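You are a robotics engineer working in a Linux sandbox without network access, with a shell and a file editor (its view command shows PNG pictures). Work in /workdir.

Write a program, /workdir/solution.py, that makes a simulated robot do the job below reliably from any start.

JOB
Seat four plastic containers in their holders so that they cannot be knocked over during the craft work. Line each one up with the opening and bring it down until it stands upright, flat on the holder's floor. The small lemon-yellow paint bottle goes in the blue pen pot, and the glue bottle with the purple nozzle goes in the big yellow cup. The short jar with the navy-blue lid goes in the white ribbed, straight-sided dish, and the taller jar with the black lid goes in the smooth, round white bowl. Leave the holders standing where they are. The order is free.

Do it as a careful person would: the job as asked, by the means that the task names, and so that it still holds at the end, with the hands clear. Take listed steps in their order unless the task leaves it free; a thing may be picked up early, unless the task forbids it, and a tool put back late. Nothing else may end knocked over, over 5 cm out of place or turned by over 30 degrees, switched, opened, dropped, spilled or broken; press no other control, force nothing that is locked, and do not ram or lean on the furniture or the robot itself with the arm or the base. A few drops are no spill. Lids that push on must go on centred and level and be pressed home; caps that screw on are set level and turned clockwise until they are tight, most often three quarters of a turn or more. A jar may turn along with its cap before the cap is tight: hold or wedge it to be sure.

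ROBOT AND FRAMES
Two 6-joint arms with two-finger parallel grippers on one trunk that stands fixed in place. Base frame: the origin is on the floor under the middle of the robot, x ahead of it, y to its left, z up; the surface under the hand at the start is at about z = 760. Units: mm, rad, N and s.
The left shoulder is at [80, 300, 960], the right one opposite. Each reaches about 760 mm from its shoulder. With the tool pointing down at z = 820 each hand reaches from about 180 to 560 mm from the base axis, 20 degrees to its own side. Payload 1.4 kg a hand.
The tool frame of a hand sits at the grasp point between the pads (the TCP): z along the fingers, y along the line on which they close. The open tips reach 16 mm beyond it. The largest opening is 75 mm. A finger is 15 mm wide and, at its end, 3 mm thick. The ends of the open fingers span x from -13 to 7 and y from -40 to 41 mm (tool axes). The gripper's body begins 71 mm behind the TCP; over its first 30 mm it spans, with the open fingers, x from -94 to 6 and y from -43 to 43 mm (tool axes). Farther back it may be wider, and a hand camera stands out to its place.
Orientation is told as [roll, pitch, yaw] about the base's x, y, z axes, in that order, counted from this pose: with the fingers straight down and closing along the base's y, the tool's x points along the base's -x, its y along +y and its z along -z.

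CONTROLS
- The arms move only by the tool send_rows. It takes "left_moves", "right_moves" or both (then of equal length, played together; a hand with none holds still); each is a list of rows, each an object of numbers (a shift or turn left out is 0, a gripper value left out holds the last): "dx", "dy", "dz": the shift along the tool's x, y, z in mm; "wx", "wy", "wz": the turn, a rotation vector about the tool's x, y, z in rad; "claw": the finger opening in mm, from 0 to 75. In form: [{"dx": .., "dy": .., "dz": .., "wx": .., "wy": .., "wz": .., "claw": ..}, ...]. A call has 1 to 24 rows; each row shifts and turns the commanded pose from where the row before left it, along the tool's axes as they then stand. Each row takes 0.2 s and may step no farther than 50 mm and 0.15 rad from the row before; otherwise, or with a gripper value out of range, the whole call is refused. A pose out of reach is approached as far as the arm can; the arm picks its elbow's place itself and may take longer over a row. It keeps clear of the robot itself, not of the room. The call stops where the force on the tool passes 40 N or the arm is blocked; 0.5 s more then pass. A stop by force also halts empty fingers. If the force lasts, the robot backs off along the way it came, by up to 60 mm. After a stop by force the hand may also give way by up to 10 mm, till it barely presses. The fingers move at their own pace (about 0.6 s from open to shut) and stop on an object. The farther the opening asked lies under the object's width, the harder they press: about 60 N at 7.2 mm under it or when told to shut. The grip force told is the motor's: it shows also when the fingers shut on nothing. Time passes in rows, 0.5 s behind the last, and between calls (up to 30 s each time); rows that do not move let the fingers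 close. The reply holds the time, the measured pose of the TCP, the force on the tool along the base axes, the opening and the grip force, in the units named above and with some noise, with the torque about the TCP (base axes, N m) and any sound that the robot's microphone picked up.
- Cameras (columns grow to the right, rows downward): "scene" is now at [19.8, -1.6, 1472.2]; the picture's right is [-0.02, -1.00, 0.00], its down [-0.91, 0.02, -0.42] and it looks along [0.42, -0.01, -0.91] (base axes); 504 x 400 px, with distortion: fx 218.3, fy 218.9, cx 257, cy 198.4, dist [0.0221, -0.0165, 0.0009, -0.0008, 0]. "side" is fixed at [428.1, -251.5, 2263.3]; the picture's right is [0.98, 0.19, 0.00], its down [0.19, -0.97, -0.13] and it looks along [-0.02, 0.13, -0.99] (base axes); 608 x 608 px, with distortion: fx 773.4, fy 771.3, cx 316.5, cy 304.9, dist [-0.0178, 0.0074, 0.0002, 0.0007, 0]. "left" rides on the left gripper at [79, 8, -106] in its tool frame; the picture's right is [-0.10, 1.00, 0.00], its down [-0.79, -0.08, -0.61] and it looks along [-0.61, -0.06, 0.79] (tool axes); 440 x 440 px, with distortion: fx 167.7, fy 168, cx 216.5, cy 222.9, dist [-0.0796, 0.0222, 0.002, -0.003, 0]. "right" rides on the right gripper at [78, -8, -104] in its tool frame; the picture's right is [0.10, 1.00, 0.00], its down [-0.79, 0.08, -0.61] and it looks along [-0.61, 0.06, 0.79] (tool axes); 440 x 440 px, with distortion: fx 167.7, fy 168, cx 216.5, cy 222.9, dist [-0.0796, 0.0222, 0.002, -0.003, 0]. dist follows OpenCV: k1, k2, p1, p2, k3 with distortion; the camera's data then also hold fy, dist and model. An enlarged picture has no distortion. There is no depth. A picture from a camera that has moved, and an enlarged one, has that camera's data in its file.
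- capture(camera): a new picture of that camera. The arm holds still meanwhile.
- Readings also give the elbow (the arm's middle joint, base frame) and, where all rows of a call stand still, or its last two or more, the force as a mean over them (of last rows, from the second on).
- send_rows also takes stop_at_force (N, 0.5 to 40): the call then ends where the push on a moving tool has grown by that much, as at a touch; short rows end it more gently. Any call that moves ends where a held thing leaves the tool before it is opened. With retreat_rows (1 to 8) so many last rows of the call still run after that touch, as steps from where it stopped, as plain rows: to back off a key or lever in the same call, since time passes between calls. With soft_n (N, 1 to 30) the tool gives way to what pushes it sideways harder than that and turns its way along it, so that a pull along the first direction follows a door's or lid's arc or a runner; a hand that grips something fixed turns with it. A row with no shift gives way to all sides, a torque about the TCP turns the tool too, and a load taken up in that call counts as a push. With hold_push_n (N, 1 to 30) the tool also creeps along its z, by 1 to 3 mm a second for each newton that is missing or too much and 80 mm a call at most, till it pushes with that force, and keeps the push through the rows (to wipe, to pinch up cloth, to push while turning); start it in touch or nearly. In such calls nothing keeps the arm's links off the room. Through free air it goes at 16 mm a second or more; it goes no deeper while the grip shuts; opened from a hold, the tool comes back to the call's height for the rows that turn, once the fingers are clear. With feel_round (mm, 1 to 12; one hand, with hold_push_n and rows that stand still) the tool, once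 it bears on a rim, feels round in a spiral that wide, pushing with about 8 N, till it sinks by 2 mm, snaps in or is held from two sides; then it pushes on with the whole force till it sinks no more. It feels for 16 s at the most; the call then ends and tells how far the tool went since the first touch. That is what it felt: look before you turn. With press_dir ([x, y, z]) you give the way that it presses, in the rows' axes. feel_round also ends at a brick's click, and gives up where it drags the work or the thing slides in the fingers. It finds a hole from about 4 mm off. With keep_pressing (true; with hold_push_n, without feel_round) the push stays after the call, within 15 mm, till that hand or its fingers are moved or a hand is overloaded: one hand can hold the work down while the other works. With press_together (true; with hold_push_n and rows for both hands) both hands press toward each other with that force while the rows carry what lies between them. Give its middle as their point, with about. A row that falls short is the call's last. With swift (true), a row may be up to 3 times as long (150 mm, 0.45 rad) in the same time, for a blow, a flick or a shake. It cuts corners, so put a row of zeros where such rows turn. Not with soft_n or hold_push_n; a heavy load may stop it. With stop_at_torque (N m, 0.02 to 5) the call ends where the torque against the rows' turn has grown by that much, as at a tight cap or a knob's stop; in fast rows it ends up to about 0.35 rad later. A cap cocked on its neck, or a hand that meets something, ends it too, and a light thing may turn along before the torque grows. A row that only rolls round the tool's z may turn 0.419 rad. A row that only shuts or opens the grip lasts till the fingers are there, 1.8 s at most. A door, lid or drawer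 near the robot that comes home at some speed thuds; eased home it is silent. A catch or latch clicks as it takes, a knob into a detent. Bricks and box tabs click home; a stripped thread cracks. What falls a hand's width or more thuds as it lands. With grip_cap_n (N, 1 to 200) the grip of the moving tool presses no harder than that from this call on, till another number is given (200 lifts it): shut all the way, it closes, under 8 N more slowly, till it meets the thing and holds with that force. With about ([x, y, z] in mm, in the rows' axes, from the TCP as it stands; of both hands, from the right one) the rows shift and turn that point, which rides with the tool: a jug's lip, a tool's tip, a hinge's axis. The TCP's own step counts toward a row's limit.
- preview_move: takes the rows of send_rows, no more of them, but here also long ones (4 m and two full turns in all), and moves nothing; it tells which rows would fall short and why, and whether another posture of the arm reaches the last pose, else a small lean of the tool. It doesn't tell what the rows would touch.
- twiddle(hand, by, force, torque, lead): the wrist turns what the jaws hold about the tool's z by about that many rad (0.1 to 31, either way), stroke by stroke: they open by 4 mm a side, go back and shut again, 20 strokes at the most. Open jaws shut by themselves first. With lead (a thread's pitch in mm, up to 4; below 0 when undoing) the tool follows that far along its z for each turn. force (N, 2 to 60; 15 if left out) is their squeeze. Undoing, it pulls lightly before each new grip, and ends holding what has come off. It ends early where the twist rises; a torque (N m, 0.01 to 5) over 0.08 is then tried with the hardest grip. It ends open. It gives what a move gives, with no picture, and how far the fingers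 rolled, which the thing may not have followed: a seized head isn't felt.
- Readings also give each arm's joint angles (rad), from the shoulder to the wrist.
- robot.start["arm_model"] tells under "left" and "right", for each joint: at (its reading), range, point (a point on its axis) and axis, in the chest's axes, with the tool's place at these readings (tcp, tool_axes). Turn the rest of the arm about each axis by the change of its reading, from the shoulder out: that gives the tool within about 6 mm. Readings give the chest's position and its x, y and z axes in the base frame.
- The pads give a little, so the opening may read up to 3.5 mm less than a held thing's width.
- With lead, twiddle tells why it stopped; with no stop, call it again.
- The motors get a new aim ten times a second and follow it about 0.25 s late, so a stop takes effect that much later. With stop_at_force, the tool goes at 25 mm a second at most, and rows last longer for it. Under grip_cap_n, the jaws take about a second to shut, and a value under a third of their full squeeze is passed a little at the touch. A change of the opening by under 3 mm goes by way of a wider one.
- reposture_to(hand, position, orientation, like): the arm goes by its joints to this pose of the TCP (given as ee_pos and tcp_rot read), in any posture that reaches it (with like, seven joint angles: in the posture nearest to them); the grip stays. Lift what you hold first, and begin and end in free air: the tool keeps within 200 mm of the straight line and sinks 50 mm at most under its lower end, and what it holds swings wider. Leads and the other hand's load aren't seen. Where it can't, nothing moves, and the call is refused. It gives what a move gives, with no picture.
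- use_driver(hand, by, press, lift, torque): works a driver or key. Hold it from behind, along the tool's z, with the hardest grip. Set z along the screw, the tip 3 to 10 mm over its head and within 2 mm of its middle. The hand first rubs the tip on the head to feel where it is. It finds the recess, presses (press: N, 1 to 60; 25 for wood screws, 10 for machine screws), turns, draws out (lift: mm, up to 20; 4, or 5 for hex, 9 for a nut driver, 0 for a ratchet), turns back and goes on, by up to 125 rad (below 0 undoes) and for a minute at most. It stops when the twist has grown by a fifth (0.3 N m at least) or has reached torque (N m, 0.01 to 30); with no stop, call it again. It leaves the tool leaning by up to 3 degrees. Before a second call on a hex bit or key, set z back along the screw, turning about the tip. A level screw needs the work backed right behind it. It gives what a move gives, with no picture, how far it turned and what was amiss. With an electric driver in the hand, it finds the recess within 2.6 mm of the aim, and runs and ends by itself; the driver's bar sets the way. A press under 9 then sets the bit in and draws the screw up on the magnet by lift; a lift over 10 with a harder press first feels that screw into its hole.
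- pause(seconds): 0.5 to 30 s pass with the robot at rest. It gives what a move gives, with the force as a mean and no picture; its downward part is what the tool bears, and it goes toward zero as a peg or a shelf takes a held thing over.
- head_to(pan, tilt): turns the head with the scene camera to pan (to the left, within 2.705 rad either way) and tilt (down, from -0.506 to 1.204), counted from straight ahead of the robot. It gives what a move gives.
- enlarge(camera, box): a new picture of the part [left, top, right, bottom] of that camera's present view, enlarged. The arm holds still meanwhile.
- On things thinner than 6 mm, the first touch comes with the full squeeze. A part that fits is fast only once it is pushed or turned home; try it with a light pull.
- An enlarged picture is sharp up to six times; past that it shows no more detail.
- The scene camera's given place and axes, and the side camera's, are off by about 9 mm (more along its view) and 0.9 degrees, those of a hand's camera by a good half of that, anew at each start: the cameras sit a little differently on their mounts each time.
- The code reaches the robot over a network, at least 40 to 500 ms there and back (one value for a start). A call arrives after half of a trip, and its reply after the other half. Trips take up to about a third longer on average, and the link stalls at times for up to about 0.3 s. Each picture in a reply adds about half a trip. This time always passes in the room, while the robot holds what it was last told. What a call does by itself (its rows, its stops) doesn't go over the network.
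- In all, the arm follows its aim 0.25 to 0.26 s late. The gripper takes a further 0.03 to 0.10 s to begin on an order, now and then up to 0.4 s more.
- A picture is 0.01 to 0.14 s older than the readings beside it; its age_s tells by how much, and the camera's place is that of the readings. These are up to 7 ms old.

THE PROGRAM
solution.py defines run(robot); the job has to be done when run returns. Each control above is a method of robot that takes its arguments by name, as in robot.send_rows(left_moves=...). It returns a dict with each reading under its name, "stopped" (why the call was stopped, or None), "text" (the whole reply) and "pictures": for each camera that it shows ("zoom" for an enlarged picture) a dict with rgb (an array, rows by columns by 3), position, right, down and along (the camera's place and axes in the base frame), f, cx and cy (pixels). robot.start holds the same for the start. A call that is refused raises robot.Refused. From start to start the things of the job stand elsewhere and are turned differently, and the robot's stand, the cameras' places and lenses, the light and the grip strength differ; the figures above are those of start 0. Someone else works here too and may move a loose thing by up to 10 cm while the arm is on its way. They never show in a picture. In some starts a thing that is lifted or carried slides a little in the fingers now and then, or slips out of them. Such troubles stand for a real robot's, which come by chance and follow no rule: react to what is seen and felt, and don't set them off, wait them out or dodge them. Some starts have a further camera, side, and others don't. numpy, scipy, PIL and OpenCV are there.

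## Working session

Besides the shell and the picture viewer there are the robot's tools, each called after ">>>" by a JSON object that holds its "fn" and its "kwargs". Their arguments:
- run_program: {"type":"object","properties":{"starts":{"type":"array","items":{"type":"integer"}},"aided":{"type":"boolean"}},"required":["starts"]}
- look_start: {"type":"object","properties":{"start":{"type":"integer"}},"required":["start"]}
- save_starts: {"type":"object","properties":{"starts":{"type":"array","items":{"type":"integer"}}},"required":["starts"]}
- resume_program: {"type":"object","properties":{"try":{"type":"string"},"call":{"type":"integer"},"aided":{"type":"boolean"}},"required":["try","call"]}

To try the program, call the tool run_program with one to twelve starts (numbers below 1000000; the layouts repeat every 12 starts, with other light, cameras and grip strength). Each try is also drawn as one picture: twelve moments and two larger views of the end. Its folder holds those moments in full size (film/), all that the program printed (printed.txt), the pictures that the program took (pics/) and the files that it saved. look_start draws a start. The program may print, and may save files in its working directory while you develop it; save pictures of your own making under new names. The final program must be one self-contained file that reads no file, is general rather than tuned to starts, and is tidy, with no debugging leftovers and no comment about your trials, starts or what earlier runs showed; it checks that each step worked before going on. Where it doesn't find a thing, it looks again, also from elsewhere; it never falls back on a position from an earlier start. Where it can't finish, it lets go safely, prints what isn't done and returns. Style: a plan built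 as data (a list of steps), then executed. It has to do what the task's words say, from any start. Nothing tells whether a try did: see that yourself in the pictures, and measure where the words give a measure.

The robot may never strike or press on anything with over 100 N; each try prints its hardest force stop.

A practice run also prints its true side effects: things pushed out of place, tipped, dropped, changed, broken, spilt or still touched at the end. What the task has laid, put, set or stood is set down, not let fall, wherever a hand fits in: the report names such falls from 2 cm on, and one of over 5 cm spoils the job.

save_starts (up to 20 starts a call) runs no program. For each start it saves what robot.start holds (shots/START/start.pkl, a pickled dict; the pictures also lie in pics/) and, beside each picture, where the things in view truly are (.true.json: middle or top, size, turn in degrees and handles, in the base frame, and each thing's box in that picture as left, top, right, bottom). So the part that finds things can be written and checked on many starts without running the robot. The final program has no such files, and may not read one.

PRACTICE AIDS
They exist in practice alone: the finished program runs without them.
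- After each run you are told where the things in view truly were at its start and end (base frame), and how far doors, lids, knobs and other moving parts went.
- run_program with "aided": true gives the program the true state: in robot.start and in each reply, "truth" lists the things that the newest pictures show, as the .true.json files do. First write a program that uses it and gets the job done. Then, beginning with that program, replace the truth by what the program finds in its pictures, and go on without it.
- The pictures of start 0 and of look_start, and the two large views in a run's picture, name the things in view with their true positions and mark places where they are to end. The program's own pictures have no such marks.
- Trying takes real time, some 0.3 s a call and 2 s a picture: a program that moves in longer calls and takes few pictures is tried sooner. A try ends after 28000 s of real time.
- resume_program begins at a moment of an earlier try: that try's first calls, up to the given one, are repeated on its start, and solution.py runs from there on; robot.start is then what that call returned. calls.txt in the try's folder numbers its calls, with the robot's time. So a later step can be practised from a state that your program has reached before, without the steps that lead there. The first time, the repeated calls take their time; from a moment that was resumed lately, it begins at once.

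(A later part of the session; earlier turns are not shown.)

```bash
cd /workdir/dev && cat p7_job.py debug.py
```

```text
# ---------------------------------------------------------------- the steps of the job

HOVER, OVER_RIM = 35.0, 18.0
SWINGS = np.radians(np.arange(-60, 61, 10))
TILTS = np.radians(np.arange(25, 66, 5))


@dataclass
class Grip:
    """How a container is to be held: by which arm, and how the tool leans and is swung."""
    arm: Arm
    tilt: float
    swing_from: float
    swing_to: float
    cost: float


def holding(arm, container, foot, tilt, swing):
    """The tool's pose when it grips a container that stands at foot."""
    return arm.leaning(foot + UP * container.grip_height, tilt, swing) @ pose(-PAD)


def check_seat(container, frame, holder_frame):
    holder = HOLDER_OF[container]
    if apart(frame, holder_frame) > holder.bore - container.radius + 5.0:
        raise Trouble(f"the {container.name} is not in the {holder.name}")
    if frame[2, 3] - TABLE_Z > holder.floor + 7.0:
        raise Trouble(f"the {container.name} is not all the way down in the {holder.name}")
    if lean(frame) > np.radians(5.0):
        raise Trouble(f"the {container.name} leans in the {holder.name}")


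class Job:
    """The steps that a plan is made of."""

    def __init__(self, robot):
        self.arms = [Arm(robot, "left"), Arm(robot, "right")]
        self.table = Table(robot)
        self.places = self.table.places
        self.missing = set(THINGS)
        self.grip = None
        self.seated = set()

    def clear_view(self, _):
        """Raise both hands and swing them aside; measure how their cameras sit."""
        for arm in self.arms:
            arm.follow([arm.drawn_in(shifted(arm.tool(), UP * 105.0), 8.0), arm.parked()])
            if not arm.find_mount():
                arm.follow([arm.parked(0.0, 1.1)])
                arm.find_mount()
                arm.follow([arm.parked()])

    def survey(self, _):
        self.missing = self.table.survey(self.grip and self.grip.arm.load)

    def best_grip(self, container):
        holder = HOLDER_OF[container]
        start = self.places[container][:3, 3]
        seat = self.places[holder][:3, 3] + UP * holder.floor
        ends = ((start, 70.0, WIDE_OPEN, without(self.places, container)),
                (seat, holder.height - holder.floor + OVER_RIM + 10.0, container.grip_width + 15.0,
                 without(self.places, container, holder)))
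        grips = []
        for arm in self.arms:
            for tilt in TILTS:
                costs = np.zeros((2, len(SWINGS)))
                for end, (foot, rise, opening, others) in enumerate(ends):
                    tools = [holding(arm, container, foot, tilt, swing) for swing in SWINGS]
                    gaps = clearance(tools, Fingers(opening).balls(), others)
                    spare = np.array([min(arm.spare_reach(tool), arm.spare_reach(shifted(tool, UP * rise)))
                                      for tool in tools])
                    costs[end] = (np.maximum(35.0 - gaps, 0.0) ** 2 + np.maximum(25.0 - spare, 0.0) ** 2
                                  + 300 * SWINGS ** 2 + 1000 * (tilt - 0.65) ** 2)
                    costs[end, (gaps < 3.0) | (spare < 0.0)] = np.inf
                grips.append(Grip(arm, tilt, *SWINGS[costs.argmin(axis=1)], costs.min(axis=1).sum()))
        return min(grips, key=lambda grip: grip.cost)

    def choose_grip(self, container):
        for shape in (container, HOLDER_OF[container]):
            if shape in self.missing:
                raise Trouble(f"the {shape.name} was not found")
        self.grip = g = self.best_grip(container)
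        trace("grip", g.arm.name, np.degrees([g.tilt, g.swing_from, g.swing_to]), g.cost)
        if np.isinf(self.grip.cost):
            raise Trouble(f"no hand has room and reach to take the {container.name} to its holder")

    def at_container(self, container, rise):
        foot = self.places[container][:3, 3] + UP * rise
        return holding(self.grip.arm, container, foot, self.grip.tilt, self.grip.swing_from)

    def at_holder(self, container, height):
        """The tool's pose with the held container upright over the holder's middle."""
        arm, foot = self.grip.arm, self.places[HOLDER_OF[container]][:3, 3] + UP * height
        axes = holding(arm, container, foot, self.grip.tilt, self.grip.swing_to)[:3, :3]
        hanging = pose(axes=axes) @ arm.load_pose
        axes = turn(unit(np.cross(hanging[:3, 2], UP)) * lean(hanging)) @ axes
        return pose(foot - axes @ arm.load_pose[:3, 3], axes)

    def travel(self, goal_of, wanted):
        """Go to a pose near a thing, and follow the thing if it has been moved meanwhile."""
        arm = self.grip.arm
        for _ in range(4):
            expected = self.places[wanted]
            arm.follow(arm.route(goal_of(), self.places))
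            self.table.look(arm, wanted)
            if apart(expected, self.places[wanted]) < 12.0:
                return
        raise Trouble(f"the {wanted.name} keeps moving")

    def line_up(self, goal_of, wanted, tolerance):
        """Edge to a pose near a thing, looking after every move."""
        arm, expected = self.grip.arm, self.places[wanted]
        for _ in range(4):
            arm.settle_at(goal_of(), 0.7 * tolerance)
            self.table.look(arm, wanted)
            if apart(expected, self.places[wanted]) > 12.0:
                raise Trouble(f"the {wanted.name} has moved")
            trace(" miss", (arm.tool() - goal_of())[:3, 3], np.degrees(turn_between(goal_of(), arm.tool())), arm.miss(goal_of()), arm.opening())
            if arm.miss(goal_of()) < tolerance:
                return
        if arm.miss(goal_of()) > 2 * tolerance:
            raise Trouble(f"the hand does not line up with the {wanted.name}")

    def approach(self, container):
        arm = self.grip.arm
        self.travel(lambda: arm.drawn_in(self.at_container(container, HOVER + 45.0), 45.0), container)
        self.line_up(lambda: self.at_container(container, HOVER), container, 4.0)

    def grasp(self, container):
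        arm = self.grip.arm
        self.line_up(lambda: self.at_container(container, 0.0), container, 2.2)
        arm.set_fingers(0.0)
        trace(" closed", arm.opening(), arm.state[arm.name + "_grasp_force"])
        if abs(arm.opening() - container.grip_width) > 6.0:
            raise Trouble(f"the fingers did not close on the {container.name}")
        arm.load, arm.held_at = container, arm.opening()
        arm.load_pose = inverse(arm.tool()) @ self.places.pop(container)

    def lift(self, _):
        arm = self.grip.arm
        arm.edge_to(shifted(arm.tool(), UP * 25.0))
        self.table.look(arm)

    def carry(self, container):
        holder = HOLDER_OF[container]
        self.travel(lambda: self.at_holder(container, holder.height + OVER_RIM), holder)
        self.line_up(lambda: self.at_holder(container, holder.height + 10.0), holder, 4.0)

    def lower(self, container):
        arm, holder = self.grip.arm, HOLDER_OF[container]
        for height in np.arange(holder.floor + 15.0, holder.height - 10.0, 50.0)[::-1]:
            self.line_up(lambda: self.at_holder(container, height), holder, 3.0)
        for height in holder.floor - np.arange(0.0, 24.0, 3.0):
            arm.edge_to(self.at_holder(container, height))
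            trace("  probe", height, arm.load_place()[:3, 3] - self.places[holder][:3, 3], arm.force())
            if arm.load_place()[2, 3] - TABLE_Z > height + 4.5:
                break
        else:
            raise Trouble(f"the {container.name} does not meet the floor")
        arm.bear_down(1.5)
        trace("  press", arm.load_place()[:3, 3] - self.places[holder][:3, 3], arm.force())
        arm.bear_down(0.0)
        self.table.look(arm, holder)
        trace("  rest", arm.load_place()[:3, 3] - self.places[holder][:3, 3], np.degrees(lean(arm.load_place())), arm.force())
        check_seat(container, arm.load_place(), self.places[holder])

    def release(self, container):
        arm, holder = self.grip.arm, HOLDER_OF[container]
        self.places[container], arm.load = arm.load_place(), None
        arm.set_fingers(container.grip_width + 14.0)
        arm.edge_to(shifted(arm.tool(), UP * 45.0))
        picture = self.table.look(arm, holder)
        scene = seen_from(arm.camera(), self.places)
        frame = track(picture, scene, container, scene[container], np.array([4.0, 4.0, 3.0, 0.08, 0.08, 0.03]))
        if frame is None:
            raise Trouble(f"the {container.name} is not seen in the {holder.name}")
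        self.places[container] = arm.camera() @ frame
        trace("  seat", (self.places[container] - self.places[holder])[:3, 3], np.degrees(lean(self.places[container])))
        check_seat(container, self.places[container], self.places[holder])
        self.seated.add(container)

    def let_go(self, _):
        arm = self.grip.arm
        arm.set_fingers(WIDE_OPEN)
        arm.picture()

    def withdraw(self, _):
        arm = self.grip.arm
        arm.set_fingers(WIDE_OPEN)
        arm.follow(arm.route(arm.parked(), self.places))


# ---------------------------------------------------------------- the plan

FETCH = (Job.choose_grip, Job.approach, Job.grasp, Job.lift)
SEAT = (Job.carry, Job.lower, Job.release, Job.withdraw, Job.survey)
TRIES = 4


def steps(actions, container=None):
    return [(action, container) for action in actions]


def run(robot):
    job = Job(robot)
    plan = steps((Job.clear_view, Job.survey))
    for container in HOLDER_OF:
        plan += steps(FETCH + SEAT, container)
    failures = Counter()
    while plan:
        action, container = plan.pop(0)
        try:
            trace(action.__name__.upper(), container)
            action(job, container)
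        except (Trouble, robot.Refused) as trouble:
            print(f"{action.__name__}: {trouble}")
            trace("TROUBLE", trouble)
            failures[container] += 1
            plan = [step for step in plan if step[1] is not container]
            if failures[container] > TRIES:
                if job.grip and job.grip.arm.load:
                    break
            elif job.grip and job.grip.arm.load:
                plan = steps((Job.lift, Job.survey) + SEAT, container) + plan
            else:
                plan = steps((Job.let_go, Job.withdraw, Job.survey), container) + plan + steps(FETCH + SEAT, container)
    for container, holder in HOLDER_OF.items():
        if container not in job.seated:
            print(f"Not done: the {container.name} is not seated in the {holder.name}.")


# ---- development only
import pickle as _pk, time as _tm
np.set_printoptions(precision=1, suppress=True, linewidth=200)
_SH = dict(zip(THINGS, ['pnt', 'glu', 'sjar', 'tjar', 'pot', 'cup', 'dish', 'bowl']))
_NM = dict(zip(['paint bottle', 'glue bottle', 'blue paint jar', 'black paint jar', 'pen pot', 'yellow cup', 'mixing dish', 'bead bowl'], _SH.values()))
_LOG, _TXT, _FITS = [], [], []


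def _fmt(a):
    if isinstance(a, Shape): return _SH[a]
    if isinstance(a, dict): return ' '.join(f'{_fmt(k)}={_fmt(v)}' for k, v in a.items())
    if isinstance(a, (float, np.floating)): return '%.2f' % a
    return str(a)


def trace(*a): _TXT.append(f'[{len(_LOG)}] ' + ' '.join(map(_fmt, a)))


def trace_fit(picture, scene, support, held=None):
    _FITS.append((len(_LOG), np.packbits(picture.free), {_SH[s]: v for s, v in scene.items()}, {**{_SH[s]: v for s, v in support.items()}, 'held': _SH.get(held)}))


class _Rec:
    def __init__(s, r): s._r = r; s.start = r.start; s.Refused = r.Refused; s._t = {}; s._note(r.start)
    def _note(s, r):
        for t in r.get('truth', []):
            n = _NM.get(t['name'])
            if n:
                v = (t['centre'], t['tilt'])
                if s._t.get(n, v) != v: trace('      TRUE', n, *v)
                s._t[n] = v
    def __getattr__(s, n):
        def call(**k):
            r = getattr(s._r, n)(**k)
            _LOG.append((n, k, r)); s._note(r)
            if r.get('stopped'): trace('      STOP', r['stopped'])
            for l in r['text'].split('\n'):
                if any(w in l for w in ('reach', 'sound', 'heard')): trace('      TEXT', l[:150])
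            return r
        return call


_run = run


def run(robot):
    try: _run(_Rec(robot))
    finally:
        open('trace.txt', 'w').write('\n'.join(_TXT) + '\n')
        _pk.dump((robot.start, _LOG, _FITS), open('log.pkl', 'wb'))
```

>>> {"fn": "run_program", "kwargs": {"starts": [0,2,4,6], "aided": true}}

```text
start 0: the program ran to its end; ended at 254 s after 142 calls; force stops 0; side effects: none; picture: runs/011_start0/film.png
truly, at the start (base frame, mm): paint bottle middle [423.0, 22.0, 806.0], turned 131.0 degrees; pen pot middle [552.0, -121.0, 809.0], turned 76.0 degrees; blue paint jar middle [430.0, 130.0, 788.0], turned -90.0 degrees; mixing dish middle [549.0, 76.0, 783.0], turned 47.0 degrees; glue bottle middle [390.0, -71.0, 847.0], turned 177.0 degrees; yellow cup middle [514.0, -398.0, 835.0], turned 78.0 degrees; black paint jar middle [408.0, 361.0, 804.0], turned -92.0 degrees; bead bowl middle [575.0, 293.0, 785.0], turned -85.0 degrees; black paint lid middle [408.0, 361.0, 845.0], turned -92.0 degrees; blue paint lid middle [430.0, 130.0, 813.0], turned -90.0 degrees; bottle cap middle [423.0, 22.0, 848.0], turned 131.0 degrees; small wooden heart middle [679.0, 410.0, 763.0], turned -80.0 degrees; pine plaque middle [730.0, 270.0, 766.0], turned -90.0 degrees; wooden star middle [743.0, 476.0, 763.0], turned -70.0 degrees; fine brush middle [749.0, 141.0, 764.0], turned -2.0 degrees; slatted wooden heart middle [829.0, -218.0, 764.0], turned 154.0 degrees
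truly, at the end (base frame, mm): paint bottle middle [558.0, -119.0, 810.0], turned 109.0 degrees; pen pot middle [552.0, -121.0, 809.0], turned 76.0 degrees; blue paint jar middle [550.0, 76.0, 796.0], turned -90.0 degrees; mixing dish middle [549.0, 76.0, 783.0], turned 48.0 degrees; glue bottle middle [516.0, -399.0, 884.0], turned 126.0 degrees; yellow cup middle [517.0, -398.0, 835.0], turned 78.0 degrees; black paint jar middle [575.0, 293.0, 818.0], turned -102.0 degrees; bead bowl middle [575.0, 293.0, 785.0], turned -85.0 degrees

start 2: the program ran to its end; ended at 357 s after 199 calls; force stops 0; side effects: lemon bottle/cap is still touched; picture: runs/011_start2/film.png
truly, at the start (base frame, mm): paint bottle middle [531.0, -54.0, 806.0], turned -102.0 degrees; pen pot middle [618.0, -137.0, 809.0], turned 177.0 degrees; blue paint jar middle [480.0, 130.0, 788.0], turned -90.0 degrees; mixing dish middle [600.0, 87.0, 783.0], turned -127.0 degrees; glue bottle middle [427.0, -143.0, 847.0], turned 141.0 degrees; yellow cup middle [581.0, -336.0, 835.0], turned -60.0 degrees; black paint jar middle [491.0, 310.0, 804.0], turned -88.0 degrees; bead bowl middle [622.0, 241.0, 785.0], turned -76.0 degrees; black paint lid middle [491.0, 310.0, 845.0], turned -88.0 degrees; blue paint lid middle [480.0, 130.0, 813.0], turned -90.0 degrees; bottle cap middle [531.0, -54.0, 848.0], turned -102.0 degrees; small wooden heart middle [729.0, 410.0, 763.0], turned -80.0 degrees; pine plaque middle [780.0, 270.0, 766.0], turned -90.0 degrees; wooden star middle [793.0, 476.0, 763.0], turned -70.0 degrees
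truly, at the end (base frame, mm): paint bottle middle [627.0, -134.0, 812.0], turned -113.0 degrees; pen pot middle [618.0, -137.0, 809.0], turned 177.0 degrees; blue paint jar middle [480.0, 130.0, 788.0], turned -90.0 degrees; mixing dish middle [600.0, 87.0, 783.0], turned -127.0 degrees; glue bottle middle [583.0, -337.0, 883.0], turned 112.0 degrees; yellow cup middle [583.0, -338.0, 835.0], turned -60.0 degrees; black paint jar middle [491.0, 310.0, 804.0], turned -88.0 degrees; bead bowl middle [622.0, 241.0, 785.0], turned -76.0 degrees; bottle cap middle [622.0, -135.0, 853.0], turned -113.0 degrees; slatted wooden heart middle [879.0, -218.0, 764.0], turned 154.0 degrees; blue paint lid middle [480.0, 130.0, 813.0], turned -90.0 degrees; teal flat brush middle [829.0, 39.0, 764.0], turned 7.0 degrees; wide brush middle [810.0, 96.0, 765.0], turned 2.0 degrees; paint-stained paper middle [887.0, -313.0, 760.0], its own corners [[710.0, -81.0, 760.0], [710.0, -545.0, 760.0], [1065.0, -544.0, 760.0], [1065.0, -81.0, 760.0]], 100% lying open; white paint lid middle [934.0, -53.0, 766.0], turned -90.0 degrees; fine brush middle [799.0, 141.0, 764.0], turned -2.0 degrees
lower: the lemon-yellow paint bottle is not seen in the hand
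lower: the lemon-yellow paint bottle is not seen in the hand
lower: the lemon-yellow paint bottle is not seen in the hand
lower: the lemon-yellow paint bottle leans in the blue pen pot
lower: the lemon-yellow paint bottle is not seen in the hand
Not done: the lemon-yellow paint bottle is not seated in the blue pen pot.
Not done: the jar with the black lid is not seated in the round bowl.
Not done: the jar with the navy-blue lid is not seated in the ribbed dish.

start 4: the program ran to its end; ended at 286 s after 150 calls; force stops 0; side effects: none; picture: runs/011_start4/film.png
truly, at the start (base frame, mm): paint bottle middle [451.0, -109.0, 806.0], turned 32.0 degrees; pen pot middle [545.0, -131.0, 809.0], turned -64.0 degrees; blue paint jar middle [430.0, 80.0, 788.0], turned -90.0 degrees; mixing dish middle [538.0, 21.0, 783.0], turned -162.0 degrees; glue bottle middle [407.0, -208.0, 847.0], turned -38.0 degrees; yellow cup middle [475.0, -350.0, 835.0], turned -84.0 degrees; black paint jar middle [438.0, 199.0, 804.0], turned 9.0 degrees; bead bowl middle [566.0, 275.0, 785.0], turned -73.0 degrees; black paint lid middle [438.0, 199.0, 845.0], turned 9.0 degrees; blue paint lid middle [430.0, 80.0, 813.0], turned -90.0 degrees; bottle cap middle [451.0, -109.0, 848.0], turned 32.0 degrees; small wooden heart middle [679.0, 360.0, 763.0], turned -80.0 degrees; pine plaque middle [730.0, 220.0, 766.0], turned -90.0 degrees; wooden star middle [743.0, 426.0, 763.0], turned -70.0 degrees; fine brush middle [749.0, 91.0, 764.0], turned -2.0 degrees; wooden tag middle [810.0, 370.0, 763.0], turned -102.0 degrees
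truly, at the end (base frame, mm): paint bottle middle [554.0, -129.0, 810.0], turned 25.0 degrees; pen pot middle [545.0, -131.0, 809.0], turned -64.0 degrees; blue paint jar middle [540.0, 20.0, 796.0], turned -89.0 degrees; mixing dish middle [538.0, 21.0, 783.0], turned -162.0 degrees; glue bottle middle [477.0, -350.0, 884.0], turned -59.0 degrees; yellow cup middle [477.0, -350.0, 835.0], turned -84.0 degrees; black paint jar middle [566.0, 275.0, 818.0], turned 21.0 degrees; bead bowl middle [566.0, 275.0, 785.0], turned -73.0 degrees

start 6: the program ran to its end; ended at 302 s after 167 calls; force stops 0; side effects: blue jar tipped; picture: runs/011_start6/film.png
truly, at the start (base frame, mm): paint bottle middle [427.0, 44.0, 806.0], turned 130.0 degrees; pen pot middle [600.0, -157.0, 809.0], turned -52.0 degrees; blue paint jar middle [480.0, 130.0, 788.0], turned -90.0 degrees; mixing dish middle [623.0, 125.0, 783.0], turned -76.0 degrees; glue bottle middle [468.0, -115.0, 847.0], turned -45.0 degrees; yellow cup middle [530.0, -317.0, 835.0], turned -18.0 degrees; black paint jar middle [442.0, 307.0, 804.0], turned 46.0 degrees; bead bowl middle [603.0, 360.0, 785.0], turned 51.0 degrees; black paint lid middle [442.0, 307.0, 845.0], turned 46.0 degrees; blue paint lid middle [480.0, 130.0, 813.0], turned -90.0 degrees; bottle cap middle [427.0, 44.0, 848.0], turned 130.0 degrees; small wooden heart middle [729.0, 410.0, 763.0], turned -80.0 degrees; pine plaque middle [780.0, 270.0, 766.0], turned -90.0 degrees; wooden star middle [793.0, 476.0, 763.0], turned -70.0 degrees
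truly, at the end (base frame, mm): paint bottle middle [607.0, -152.0, 810.0], turned 110.0 degrees; pen pot middle [600.0, -157.0, 809.0], turned -52.0 degrees; blue paint jar middle [547.0, 84.0, 789.0], turned -70.0 degrees; mixing dish middle [623.0, 125.0, 783.0], turned -76.0 degrees; glue bottle middle [534.0, -318.0, 883.0], turned -73.0 degrees; yellow cup middle [535.0, -318.0, 835.0], turned -17.0 degrees; black paint jar middle [603.0, 360.0, 818.0], turned 51.0 degrees; bead bowl middle [603.0, 360.0, 785.0], turned 51.0 degrees; blue paint lid middle [523.0, 76.0, 789.0], turned -70.0 degrees; bottle cap middle [607.0, -152.0, 852.0], turned 110.0 degrees; black paint lid middle [603.0, 360.0, 859.0], turned 51.0 degrees; fine brush middle [799.0, 141.0, 764.0], turned -2.0 degrees; pine plaque middle [780.0, 270.0, 766.0], turned -90.0 degrees; wide brush middle [810.0, 96.0, 765.0], turned 2.0 degrees; teal flat brush middle [829.0, 39.0, 764.0], turned 7.0 degrees; small wooden heart middle [729.0, 410.0, 763.0], turned -80.0 degrees
carry: the jar with the navy-blue lid slipped out of the fingers
carry: the jar with the navy-blue lid slipped out of the fingers
approach: the jar with the navy-blue lid is not where it was
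approach: the jar with the navy-blue lid is not where it was
approach: the jar with the navy-blue lid is not where it was
Not done: the jar with the navy-blue lid is not seated in the ribbed dish.
```

View /workdir/runs/011_start6/film.png

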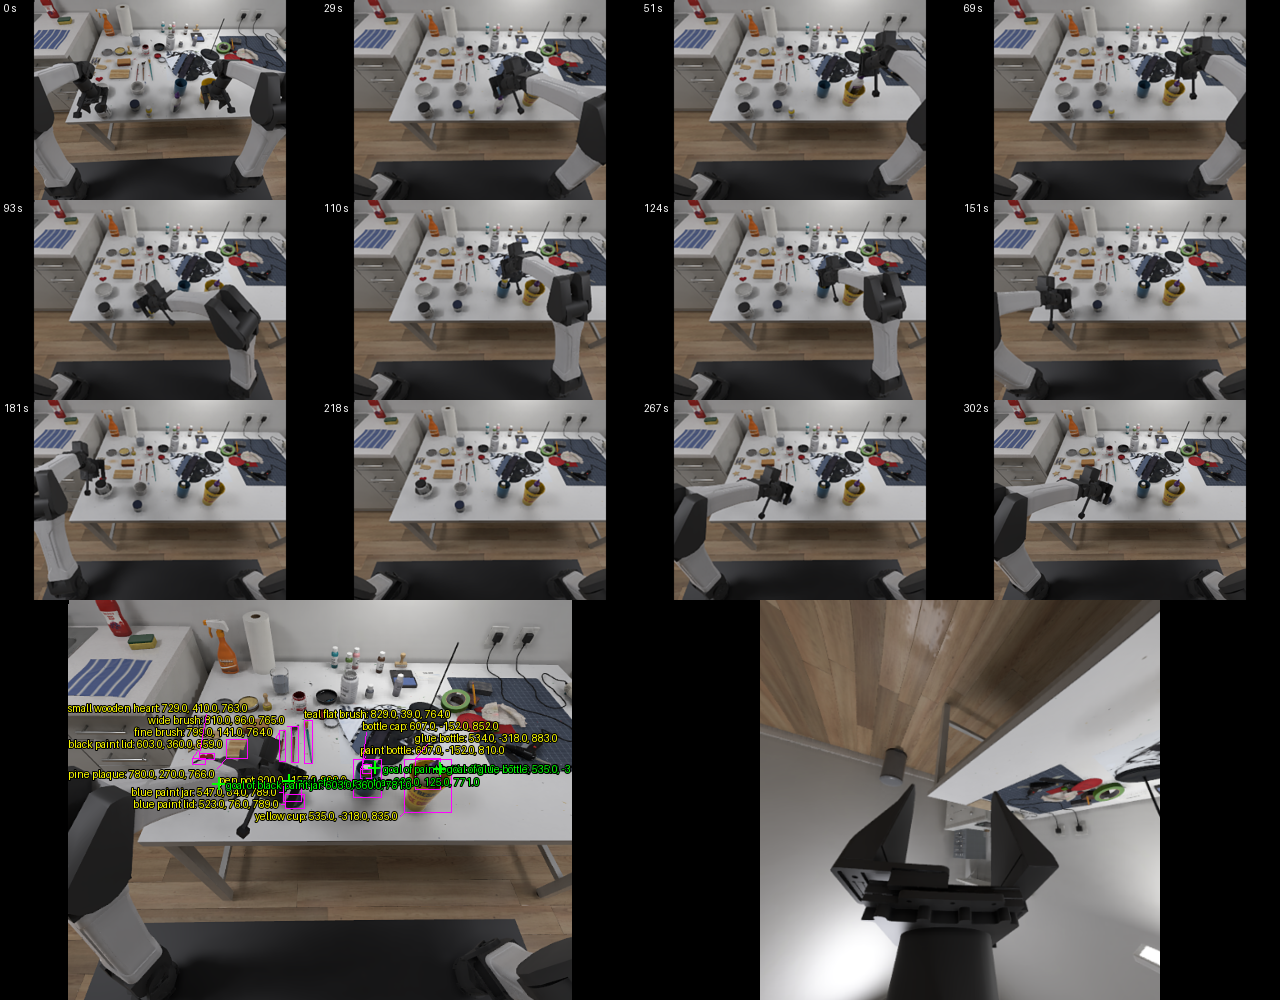

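```bash
cd /workdir/runs; grep -n "CHOOSE_GRIP sjar" 011_start6/trace.txt | head; awk '/CHOOSE_GRIP sjar/{f=1} f' 011_start6/trace.txt | grep -v "   edge" | head -90 | cut -c1-190
```

```text
176:[105] CHOOSE_GRIP sjar
201:[123] CHOOSE_GRIP sjar
231:[145] CHOOSE_GRIP sjar
242:[155] CHOOSE_GRIP sjar
253:[165] CHOOSE_GRIP sjar
[105] CHOOSE_GRIP sjar
[105] grip left [40.  0.  0.] 4.63
[105] APPROACH sjar
[107]   table [-8.3  1.7  2.6] [ 0.1 -0.9 -1.6] cup=0.65 pot=0.84 bowl=0.43 dish=0.73 sjar=0.75
[109]   table [-8.1  3.2  2.6] [ 0.1 -0.8 -1.6] cup=0.82 pot=0.82 dish=0.71 sjar=0.73
[109]  miss [-1.1  1.  -2.3] [-0.2  0.4 -0.1] 1.97 75.00
[109] GRASP sjar
[111]   table [-7.4  3.8  2.5] [ 0.1 -0.8 -1.6] pot=0.94 dish=0.58 sjar=0.74
[111]  miss [ 1.  -0.1 -1.6] [0.2 0.4 0. ] 1.24 75.00
[112]  closed 56.00 52.80
[112] LIFT sjar
[113]       TRUE sjar [481.0, 130.0, 811.0] 0
[114]   track stay [-0.1 -0.  -0.2] [-0.  -0.1  0. ] sjar=0.63
[114]   table [-8.3  3.9  1.5] [ 0.1 -0.7 -1.6] cup=0.86 pot=0.83 dish=0.68
[114] CARRY sjar
[115]       TRUE sjar [477.0, 117.0, 788.0] 0
[115]       STOP stopped in row 8 (left hand): the held thing left the tool; the commanded pose is now the measured one
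[115] TROUBLE the jar with the navy-blue lid slipped out of the fingers
[115] LET_GO sjar
[117] WITHDRAW sjar
[119] SURVEY sjar
[123] survey -6.68 [-1.5 -0.2] cup=0.80 glu=0.86 pot=0.68 tjar=0.89 bowl=0.74 dish=0.80 sjar=0.72 pnt=0.80
[123]   at cup=[ 539.6 -315.8] glu=[ 540.  -314.7] pot=[ 601.1 -153. ] tjar=[594.8 363.7] bowl=[594.4 362.9] dish=[618.6 129.2] sjar=[472.7 119.7] pnt=[ 611.5 -146.8]
[123] CHOOSE_GRIP sjar
[123] grip left [40.  0.  0.] 4.63
[123] APPROACH sjar
[125]   table [-8.4  1.3  2.7] [ 0.  -0.8 -1.6] cup=0.64 pot=0.82 dish=0.71 glu=0.50 sjar=0.76
[127]   table [-7.6  2.5  2.5] [-0.  -0.8 -1.6] cup=0.69 pot=0.87 dish=0.74 sjar=0.71
[127]  miss [1.2 2.4 2.4] [-0.2 -0.3 -0. ] 2.97 75.00
[127] GRASP sjar
[129]   table [-6.3  4.1  2.4] [-0.1 -0.8 -1.6] cup=0.69 pot=0.91 dish=0.64 sjar=0.75
[129]  miss [1.6 2.2 1.6] [-0.1 -0.1 -0.1] 2.85 75.00
[132]   table [-5.8  4.9  2. ] [-0.1 -0.7 -1.7] cup=0.69 pot=0.92 dish=0.67 sjar=0.70
[132]  miss [1.1 1.6 0.1] [ 0.  -0.2 -0.2] 1.91 75.00
[133]       TRUE sjar [478.0, 118.0, 788.0] 0
[133]  closed 56.00 52.10
[133] LIFT sjar
[134]       TRUE sjar [478.0, 117.0, 813.0] 0
[135]   track stay [-0.9  0.1  0.2] [-0.1 -1.   0. ] sjar=0.59
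[135]   table [-7.1  4.7  1.9] [-0.1 -0.7 -1.7] cup=0.76 pot=0.78 dish=0.71
[135] CARRY sjar
[136]       TRUE sjar [547.0, 84.0, 789.0] 90
[136]       STOP stopped in row 13 (left hand): the held thing left the tool; the commanded pose is now the measured one
[136] TROUBLE the jar with the navy-blue lid slipped out of the fingers
[136] LET_GO sjar
[138] WITHDRAW sjar
[141] SURVEY sjar
[145] survey -7.00 [-1.5 -0.3] cup=0.81 glu=0.86 pot=0.69 tjar=0.89 bowl=0.74 dish=0.74 sjar=0.43 pnt=0.80
[145]   at cup=[ 540.2 -316. ] glu=[ 540.5 -314.9] pot=[ 601.6 -153.1] tjar=[595.3 363.6] bowl=[594.9 362.8] dish=[619.3 129.1] sjar=[503.7  76.7] pnt=[ 612.1 -146.9]
[145] CHOOSE_GRIP sjar
[145] grip left [40.  0.  0.] 4.63
[145] APPROACH sjar
[147]   table [-7.2  1.5  2.6] [-0.1 -0.7 -1.6] cup=0.72 pot=0.88 dish=0.72 glu=0.56 sjar=0.11
[147]   relocated sjar None
[147] TROUBLE the jar with the navy-blue lid is not where it was
[147] LET_GO sjar
[149] WITHDRAW sjar
[151] SURVEY sjar
[155] survey -7.10 [-1.5 -0.3] cup=0.80 glu=0.85 pot=0.69 tjar=0.89 bowl=0.74 dish=0.74 sjar=0.43 pnt=0.80
[155]   at cup=[ 540.3 -316. ] glu=[ 540.6 -314.9] pot=[ 601.7 -153.1] tjar=[595.4 363.6] bowl=[595.  362.8] dish=[619.3 129.1] sjar=[503.7  76.8] pnt=[ 612.1 -146.9]
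[155] CHOOSE_GRIP sjar
[155] grip left [40.  0.  0.] 4.63
[155] APPROACH sjar
[157]   table [-7.5  2.4  1.5] [-0.2 -0.6 -1.7] cup=0.72 pot=0.80 dish=0.73 glu=0.55 sjar=0.11
[157]   relocated sjar None
[157] TROUBLE the jar with the navy-blue lid is not where it was
[157] LET_GO sjar
[159] WITHDRAW sjar
[161] SURVEY sjar
[165] survey -7.02 [-1.5 -0.3] cup=0.80 glu=0.85 pot=0.69 tjar=0.89 bowl=0.73 dish=0.74 sjar=0.44 pnt=0.80
[165]   at cup=[ 540.4 -316. ] glu=[ 540.6 -314.8] pot=[ 601.8 -153.1] tjar=[595.5 363.8] bowl=[595.1 362.9] dish=[619.5 129.2] sjar=[504.   76.8] pnt=[ 612.2 -146.9]
[165] CHOOSE_GRIP sjar
[165] grip left [40.  0.  0.] 4.63
[165] APPROACH sjar
[167]   table [-7.1  2.9  2. ] [-0.2 -0.6 -1.8] cup=0.75 pot=0.81 dish=0.72 glu=0.53 sjar=0.10
[167]   relocated sjar None
[167] TROUBLE the jar with the navy-blue lid is not where it was
```

```bash
cd /workdir/dev; cat > show.py <<'E'
import pickle,sys,numpy as np
np.set_printoptions(precision=2,suppress=True,linewidth=200)
st,log,fits=pickle.load(open(f'../runs/{sys.argv[1]}/log.pkl','rb'))
for i in map(int,sys.argv[2:]):
    n,k,r=log[i-1]
    print('---',i,n,{a:b for a,b in k.items() if 'moves' not in a})
    for a,b in k.items():
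        if 'moves' in a:
            print(a); print(np.array([[row.get(c,0) for c in ('dx','dy','dz','wx','wy','wz','claw')] for row in b]))
            side=a.split('_')[0]
            print('\n'.join(l[:200] for l in r['text'].split('\n') if not l.startswith(('left' if side=='right' else 'right')) and not l.startswith(('chest','head','truth','tru')))[:1200])
E
python3 show.py 011_start6 112 113 115 136; cat ../runs/011_start6/printed.txt | head; ls ../runs/011_start6
```

```text
--- 112 send_rows {}
left_moves
[[0. 0. 0. 0. 0. 0. 0.]
 [0. 0. 0. 0. 0. 0. 0.]]
clock: 204.6
left_ee_pos: [479.1, 130.8, 811.9]
left_tcp_rot: [0.019, -0.679, -0.419]
left_contact_force: [0.3, 0.4, 2.8]
left_mean force: [0.08, -0.07, 2.21]
left_moment: [0.07, 0.12, 0.02]
left_opening: 56.0
left_grasp_force: 52.8
left_joint angles: [0.386, 0.494, 0.0, 2.033, -0.066, 1.569, -0.026]
left_elbow: [195.2, 245.0, 1191.8]
left joints allow a turn about the tool's z of: [2.094, -2.094]
--- 113 send_rows {'stop_at_force': 20.0}
left_moves
[[-4.69  0.11 -1.32 -0.   -0.01 -0.    0.  ]
 [-4.7   0.11 -1.27 -0.   -0.01 -0.    0.  ]
 [-4.72  0.11 -1.22 -0.   -0.01 -0.    0.  ]
 [-4.73  0.11 -1.17 -0.   -0.01 -0.    0.  ]
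 [-4.74  0.11 -1.12 -0.   -0.01 -0.    0.  ]
 [-3.25  0.07 -3.87 -0.   -0.    0.    0.  ]
 [-3.26  0.07 -3.87 -0.   -0.    0.    0.  ]
 [-3.26  0.07 -3.87 -0.   -0.    0.    0.  ]
 [-3.26  0.07 -3.87 -0.   -0.    0.    0.  ]
 [-3.26  0.07 -3.87 -0.   -0.    0.    0.  ]]
clock: 207.2
left_ee_pos: [480.4, 130.4, 835.8]
left_tcp_rot: [0.019, -0.684, -0.419]
left_contact_force: [0.4, -0.4, -4.2]
left_moment: [0.01, -0.02, 0.01]
left_opening: 56.0
left_grasp_force: 52.7
left_joint angles: [0.386, 0.44, 0.0, 2.004, 0.016, 1.569, -0.026]
left_elbow: [183.1, 249.9, 1199.1]
left joints allow a turn about the tool's z of: [2.094, -2.094]
--- 115 send_rows {}
left_moves
[[-11.31   0.3  -13.6    0.     0.    -0.     0.  ]
 [-11.29   0.29 -13.62   0.     0.    -0.     0.  ]
 [-11.26   0.29 -13.64   0.     0.    -0.     0.  ]
 [-12.27   5.37  10.39  -0.01   0.    -0.01   0.  ]
 [-12.27   5.53  10.39  -0.01   0.    -0.01   0.  ]
 [-12.27   5.69  10.39  -0.01   0.    -0.01   0.  ]
 [-12.27   5.85  10.38  -0.01   0.    -0.01   0.  ]
 [-12.27   6.01  10.38  -0.01   0.    -0.01   0.  ]
 [-13.62   6.89  11.45  -0.01   0.    -0.01   0.  ]
 [-13.62   7.09  11.45  -0.01   0.    -0.01   0.  ]
 [-13.62   7.29  11.45  -0.01   0.    -0.01   0.  ]
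 [  6.45  -0.14   7.66   0.     0.    -0.     0.  ]
 [  6.45  -0.14   7.66   0.     0.    -0.     0.  ]]
clock: 210.5
left_ee_pos: [532.8, 124.5, 903.8]
left_tcp_rot: [0.019, -0.723, -0.393]
left_contact_force: [2.8, -1.3, -0.7]
left_moment: [0.02, 0.01, 0.0]
left_opening: 0.0
left_grasp_force: 39.2
left_joint angles: [0.356, 0.469, 0.0, 1.672, 0.276, 1.566, -0.028]
left_elbow: [191.2, 251.0, 1194.9]
left joints allow a turn about the tool's z of: [2.094, -2.094]
stopped in row 8 (left hand): the held thing left the tool; the commanded pose is now the measured one
--- 136 send_rows {}
left_moves
[[-11.2    0.37 -13.24  -0.     0.     0.     0.  ]
 [-11.16   0.39 -13.27  -0.     0.     0.     0.  ]
 [-11.13   0.42 -13.3   -0.     0.     0.     0.  ]
 [-11.8    6.98  10.3   -0.01   0.    -0.01   0.  ]
 [-11.81   7.2   10.27  -0.01   0.    -0.01   0.  ]
 [-11.83   7.42  10.24  -0.01   0.    -0.01   0.  ]
 [-11.84   7.64  10.21  -0.01   0.    -0.01   0.  ]
 [-11.86   7.87  10.18  -0.01   0.    -0.01   0.  ]
 [-13.17   9.03  11.19  -0.01   0.    -0.01   0.  ]
 [-13.19   9.3   11.16  -0.01   0.    -0.01   0.  ]
 [-13.21   9.58  11.12  -0.01   0.    -0.01   0.  ]
 [  6.39  -0.17   7.71   0.     0.     0.     0.  ]
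 [  6.39  -0.17   7.71   0.     0.     0.     0.  ]]
clock: 247.8
left_ee_pos: [624.8, 122.2, 907.2]
left_tcp_rot: [0.026, -0.721, -0.34]
left_contact_force: [4.3, -1.2, -0.3]
left_moment: [0.02, -0.01, 0.01]
left_opening: 0.0
left_grasp_force: 35.7
left_joint angles: [0.307, 0.833, 0.0, 1.059, 0.529, 1.574, -0.024]
left_elbow: [264.9, 234.8, 1137.9]
left joints allow a turn about the tool's z of: [2.094, -2.094]
stopped in row 13 (left hand): the held thing left the tool; the commanded pose is now the measured one
carry: the jar with the navy-blue lid slipped out of the fingers
carry: the jar with the navy-blue lid slipped out of the fingers
approach: the jar with the navy-blue lid is not where it was
approach: the jar with the navy-blue lid is not where it was
approach: the jar with the navy-blue lid is not where it was
Not done: the jar with the navy-blue lid is not seated in the ribbed dish.
calls.txt
film
film.png
log.pkl
pics
printed.txt
solution.py
trace.txt
```

```bash
cd /workdir/runs; awk '/CHOOSE_GRIP pnt/{f=1} f' 011_start2/trace.txt | head -90 | cut -c1-170
```

```text
[43] CHOOSE_GRIP pnt
[43] grip right [45.  0.  0.] 38.96
[43] APPROACH pnt
[45]   table [-7.9  1.3  1.5] [-0.8 -1.2  3.1] pot=0.81 tjar=0.81 bowl=0.68 dish=0.72 sjar=0.76 pnt=0.73
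[46]    edge [-0.8  0.3 -1.8] [0.1 0.5 0.1] 1.28 [ 1.8  5.3 -5.6  8.9 -2.6  2.9]
[47]   table [-6.1 -1.   1.3] [-0.8 -1.1  3.1] pot=0.74 bowl=0.75 dish=0.70 sjar=0.70 pnt=0.75
[47]  miss [ 1.1 -1.8 -2.1] [0.1 0.6 0.1] 2.35 74.80
[47] GRASP pnt
[48]    edge [-0.9  0.2 -0.6] [-0.   0.3 -0. ] 1.00 [ 1.2  0.9 -1.9  5.9 -0.1  0.1]
[49]   table [-5.5 -1.   1.1] [-0.7 -1.   3.1] pot=0.84 bowl=0.66 dish=0.60 sjar=0.71 pnt=0.69
[49]  miss [-0.   0.3 -0.7] [ 0.1  0.4 -0.1] 0.48 74.80
[50]       TRUE pnt [531.0, -54.0, 807.0] 0
[50]  closed 24.20 57.60
[50] LIFT pnt
[51]       TRUE pnt [530.0, -54.0, 827.0] 0
[52]   track stay [-0.   0.1  0.1] [-0.  -0.9 -0. ] pnt=0.75
[52]   table [-6.5 -0.2  0.3] [-0.6 -1.   3.1] pot=0.76 bowl=0.63 dish=0.69 sjar=0.76
[52] CARRY pnt
[53]       TRUE pnt [617.0, -132.0, 927.0] 1
[54]   track stay [0.  0.  0.1] [ 0. -0. -0.] pnt=0.79
[54]   table [-6.3  3.2  0.8] [-0.8 -1.1  3.2] pot=0.74 dish=0.65
[55]       TRUE pnt [617.0, -137.0, 910.0] 1
[55]    edge [-0.4  0.6 -5.1] [-0.   0.1 -0. ] 2.68 [  1.3   0.6  18.2 -16.7  -0.6   0.2]
[56]   track stay [ 0.   0.  -0.1] [-0.   0.1 -0. ] pnt=0.80
[56]   table [-6.3  3.1  0.5] [-0.9 -1.1  3.2] pot=0.71 dish=0.66
[56]  miss [-0.3  0.5 -5.4] [-0.1  0.2 -0. ] 2.81 24.20
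[56] LOWER pnt
[57]       TRUE pnt [618.0, -137.0, 879.0] 1
[57]    edge [-0.1  1.1  2.8] [-0.  -0.1  0. ] 1.83 [ 2.1 -1.3 -8.6  9.1 -1.   1.6]
[58]   track stay [ 0.   0.  -0.2] [ 0.   0.2 -0. ] pnt=0.78
[58]   table [-5.8  2.3  1.2] [-0.9 -1.   3.3] pot=0.73 dish=0.63
[58]  miss [0.1 0.1 3.6] [0.  0.2 0. ] 1.81 24.20
[59]       TRUE pnt [618.0, -137.0, 825.0] 0
[59]    edge [-0.3  0.2 -0.6] [-0.1 -0.2  0. ] 0.57 [ -0.1  -3.    9.9 -10.9   2.1   0.2]
[60]       TRUE pnt [617.0, -137.0, 824.0] 0
[60]   track slid [ 0.5 -0.1  0.3] [ 0.5  6.3 -0.5] pnt=0.83
[60]   table [-5.6  1.6  1.3] [-0.9 -1.   3.3] pot=0.77 dish=0.64
[60]  miss [-0.4 -0.6 -1.1] [ 0.4  6.2 -0.5] 10.70 24.20
[61]       TRUE pnt [622.0, -134.0, 822.0] 6
[61]    edge [ 0.3  0.6 -3.9] [ 0.1  0.2 -0.1] 1.98 [ 1.7  9.8 -3.3 -2.3 -3.   0.1]
[62]       TRUE pnt [622.0, -133.0, 822.0] 6
[62]   track slid [-3.3  0.   3.8] [ 0.   1.2 -0.1] pnt=0.87
[62]   table [-6.5  1.9  0.7] [-0.9 -1.   3.2] pot=0.72 dish=0.63
[62]  miss [ 4.1  2.5 -4.2] [ 0.1  1.4 -0.2] 3.28 24.20
[63]       TRUE pnt [618.0, -135.0, 825.0] 7
[63]    edge [-0.6  1.3 -2. ] [-0.   0.2 -0.2] 1.67 [ 3.2  3.8 -0.2 -0.3 -2.3 -1. ]
[64]   track slid [ 2.5  0.  -2.5] [ 0.1 -1.  -0.1] pnt=0.88
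[64]   table [-6.5  2.1  0.9] [-0.9 -0.9  3.2] pot=0.69 dish=0.61
[64]  miss [-3.8  0.5 -2.1] [ 0.  -0.8 -0.3] 2.75 24.20
[65]       TRUE pnt [623.0, -135.0, 815.0] 7
[65]   probe 4.00 [1.3 0.5 6.6] [-5.6 -1.4 -0.7]
[66]       TRUE pnt [623.0, -136.0, 812.0] 6
[66]   probe 1.00 [ 0.8 -0.   3.1] [-2.6 -1.6  0.7]
[67]       TRUE pnt [624.0, -135.0, 812.0] 7
[67]   probe -2.00 [3.  0.7 3.1] [-3.9 -0.7  0.4]
[68]   press [2.3 1.8 2.3] [ 1.8 -0.3  1.5]
[69]       TRUE pnt [625.0, -135.0, 812.0] 7
[70]   track stay [0. 0. 0.] [0. 0. 0.] 
[70] TROUBLE the lemon-yellow paint bottle is not seen in the hand
[70] LIFT pnt
[71]       TRUE pnt [624.0, -135.0, 833.0] 6
[72]   track stay [ 0.  -0.  -0.1] [ 0. -0. -0.] pnt=0.75
[72]   table [-6.   1.   0.6] [-0.9 -0.9  3.2] pot=0.76 dish=0.57
[72] SURVEY pnt
[76] survey -1.74 [ 0.2 -1.3] pot=0.58 tjar=0.84 bowl=0.73 dish=0.72 sjar=0.69
[76] survey -2.37 [ 0.2 -1.4] pot=0.58 tjar=0.84 bowl=0.73 dish=0.72 sjar=0.69
[76]   at pot=[ 616.7 -133.4] tjar=[493.3 315.8] bowl=[624.  245.4] dish=[600.3  91.3] sjar=[480.4 135.5]
[77]       TRUE pnt [624.0, -135.0, 834.0] 7
[80] survey 0.59 [ 0.3 -1.1] cup=0.36 pot=0.52 tjar=0.83 bowl=0.70 dish=0.76 sjar=0.68
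[80] survey 1.98 [ 0.4 -1. ] pot=0.52 tjar=0.83 bowl=0.70 dish=0.77 sjar=0.68 cup=0.36
[80]   at pot=[ 613.  -139.2] tjar=[488.8 311. ] bowl=[619. 240.] dish=[595.9  86. ] sjar=[476.1 130.3]
[81]       TRUE pnt [625.0, -135.0, 835.0] 7
[84] survey -2.72 [ 0.2 -1.2] tjar=0.85 bowl=0.73 dish=0.75 sjar=0.71
[84] survey -3.42 [ 0.1 -1.2] tjar=0.85 bowl=0.73 dish=0.75 sjar=0.72
[84]   at tjar=[495.1 320.3] bowl=[625.6 249.8] dish=[601.1  95.7] sjar=[481.7 139.7]
[84] CARRY pnt
[85]       TRUE pnt [619.0, -137.0, 926.0] 6
[86]       TRUE pnt [619.0, -137.0, 925.0] 6
[86]   track slid [ 0.4  0.2 -1. ] [-0.6 -6.8  0.5] pnt=0.77
[86]   table [-7.3 -1.4  0.3] [-0.9 -0.9  3.2] pot=0.77 dish=0.12
[87]       TRUE pnt [617.0, -141.0, 918.0] 1
[87]    edge [-1.  -1.3  2.4] [ 0.2 -0.   0. ] 2.17 [-0.8 -6.5  1.5  4.9 -3.2  0.2]
[88]   track stay [ 0.  -0.  -0.1] [-0.  0.  0.] pnt=0.78
[88]   table [-6.7 -3.   0.9] [-0.9 -1.   3.3] pot=0.73 dish=0.10
[88]  miss [-0.2 -3.8  3. ] [ 0.2 -0.1  0.2] 4.19 24.20
[89]       TRUE pnt [617.0, -139.0, 916.0] 1
[89]    edge [-0.2 -2.   0.9] [ 0.1 -0.1  0.2] 2.02 [-3.4 -5.1  5.5 -1.6  0.2  0.6]
[90]   track stay [ 0.  -0.  -0.1] [0. 0. 0.] pnt=0.78
[90]   table [-6.9 -3.1  0.8] [-0.9 -1.   3.3] pot=0.71 dish=0.15
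[90]  miss [-0.5 -2.5  0.9] [ 0.1 -0.1  0.2] 2.44 24.20
```

```bash
cd /workdir/runs; for r in 011_start0 011_start4 011_start6 011_start2; do echo == $r; grep -E "CHOOSE|track|seat|rest|relocated|closed" $r/trace.txt | awk '/track stay/{ if ($0 ~ /\[ *-?0\.[0-9]* +-?0\.[0-9]* +-?0\.[0-9]* *\] \[ *-?0\.[0-9]* +-?[01]\.[0-9]* +-?0\.[0-9]* *\]/) next} {print}' | head -34 | cut -c1-110; done
```

```text
== 011_start0
[8] CHOOSE_GRIP glu
[15]  closed 28.80 59.60
[32]   rest [ 2.2 -0.7 36.2] 1.13 [-3.2  0.9 -0.3]
[35]   seat [ 1.3 -0.8 36.3] 1.18
[41] CHOOSE_GRIP pnt
[48]  closed 24.30 60.30
[50]   track slid [ 0.7 -2.1 -2. ] [-0.7 -0.9  0.9] pnt=0.73
[66]   rest [5.6 1.9 5.1] 1.01 [-2.4 -0.5 -0.5]
[69]   seat [6.1 1.5 5. ] 0.95
[75] CHOOSE_GRIP tjar
[83]  closed 61.50 59.70
[101]   rest [ 0.6 -0.3 12.3] 0.32 [-1.9 -0.3 -1.5]
[104]   seat [ 0.8 -0.5 11.8] 0.36
[110] CHOOSE_GRIP sjar
[118]  closed 56.10 60.10
[120]   track slid [-1.7  1.   3.7] [-0.2 -0.8 -0.1] sjar=0.69
[126]   track slid [ 2.5  0.6 -3.2] [-0.1  0.7 -0.1] sjar=0.75
[132]   rest [ 3.  -2.2  6.1] 0.32 [-6.3  2.9  0.7]
[135]   seat [ 4.1 -1.8  5.7] 0.45
== 011_start4
[8] CHOOSE_GRIP glu
[17]  closed 28.70 59.60
[36]   rest [ 2.7 -0.5 36.2] 0.68 [ 2.5 -0.3  1. ]
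[39]   seat [ 1.8 -0.4 36.3] 0.73
[45] CHOOSE_GRIP pnt
[58]  closed 24.10 60.20
[68]   track slid [ 0.8 -0.1 -1.7] [-0.1  2.2  0.1] pnt=0.82
[76]   rest [4.7 0.3 5.1] 1.18 [-0.4 -0.4  0.6]
[79]   seat [8.  1.3 5.3] 0.63
[85] CHOOSE_GRIP tjar
[92]  closed 61.20 60.50
[108]   rest [-0.5  0.3 14.2] 0.11 [-0.1 -0.8  1.4]
[111]   seat [-0.4  0.4 14.3] 0.21
[117] CHOOSE_GRIP sjar
[124]  closed 56.00 60.00
[140]   rest [ 3.4 -2.3  7.9] 0.40 [ 0.  -0.9  0.3]
[143]   seat [ 3.5 -1.7  8. ] 0.04
== 011_start6
[8] CHOOSE_GRIP glu
[15]  closed 28.90 53.10
[32]   rest [ 2.9 -0.1 36.7] 1.57 [-0.4  0.  -0.7]
[35]   seat [ 1.4 -0.  36.8] 1.62
[41] CHOOSE_GRIP pnt
[48]  closed 24.30 53.20
[50]   track stay [-2.3  0.3 -1. ] [-0.3 -0.9  0.2] pnt=0.60
[64]   track slid [-0.1 -0.  -0.5] [ 0.1 -2.  -0. ] pnt=0.97
[64]   rest [9.5 2.9 6. ] 3.45 [ 0.9 -0.4  0.4]
[67]   seat [8.9 5.1 6. ] 3.15
[74] CHOOSE_GRIP tjar
[81]  closed 61.90 53.60
[96]   rest [ 1.1  0.5 13.6] 0.36 [0.2 0.5 0.3]
[99]   seat [ 0.8  0.3 13.8] 0.23
[105] CHOOSE_GRIP sjar
[112]  closed 56.00 52.80
[123] CHOOSE_GRIP sjar
[133]  closed 56.00 52.10
[145] CHOOSE_GRIP sjar
[147]   relocated sjar None
[155] CHOOSE_GRIP sjar
[157]   relocated sjar None
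[165] CHOOSE_GRIP sjar
[167]   relocated sjar None
== 011_start2
[8] CHOOSE_GRIP glu
[15]  closed 28.80 57.20
[34]   rest [ 3.1  0.4 35.9] 1.13 [-0.1  0.5 -1. ]
[37]   seat [ 1.9 -0.1 35.8] 1.17
[43] CHOOSE_GRIP pnt
[50]  closed 24.20 57.60
[60]   track slid [ 0.5 -0.1  0.3] [ 0.5  6.3 -0.5] pnt=0.83
[62]   track slid [-3.3  0.   3.8] [ 0.   1.2 -0.1] pnt=0.87
[64]   track slid [ 2.5  0.  -2.5] [ 0.1 -1.  -0.1] pnt=0.88
[86]   track slid [ 0.4  0.2 -1. ] [-0.6 -6.8  0.5] pnt=0.77
[94]   track slid [ 1.  -0.  -0.4] [ 0.3  6.4 -0.4] pnt=0.89
[123]   track slid [-1.1  0.2  0.5] [-0.3 -6.9  0.3] pnt=0.77
[129]   track slid [ 0.8 -0.1 -0.2] [ 0.3  6.5 -0.3] pnt=0.85
[155]   track slid [-1.   0.1  0.4] [-0.3 -6.9  0.3] pnt=0.78
[167]   track slid [ 0.5 -0.   0.4] [ 0.2  6.2 -0.2] pnt=0.98
[167]   rest [-5.1 -2.2  3.4] 5.12 [-1.2 -0.2 -0.1]
[183]   track slid [-0.5  0.  -0.2] [-0.2 -6.8  0.2] pnt=0.78
[189]   track slid [ 0.8 -0.2 -0.2] [ 0.4  6.4 -0.4] pnt=0.86
```

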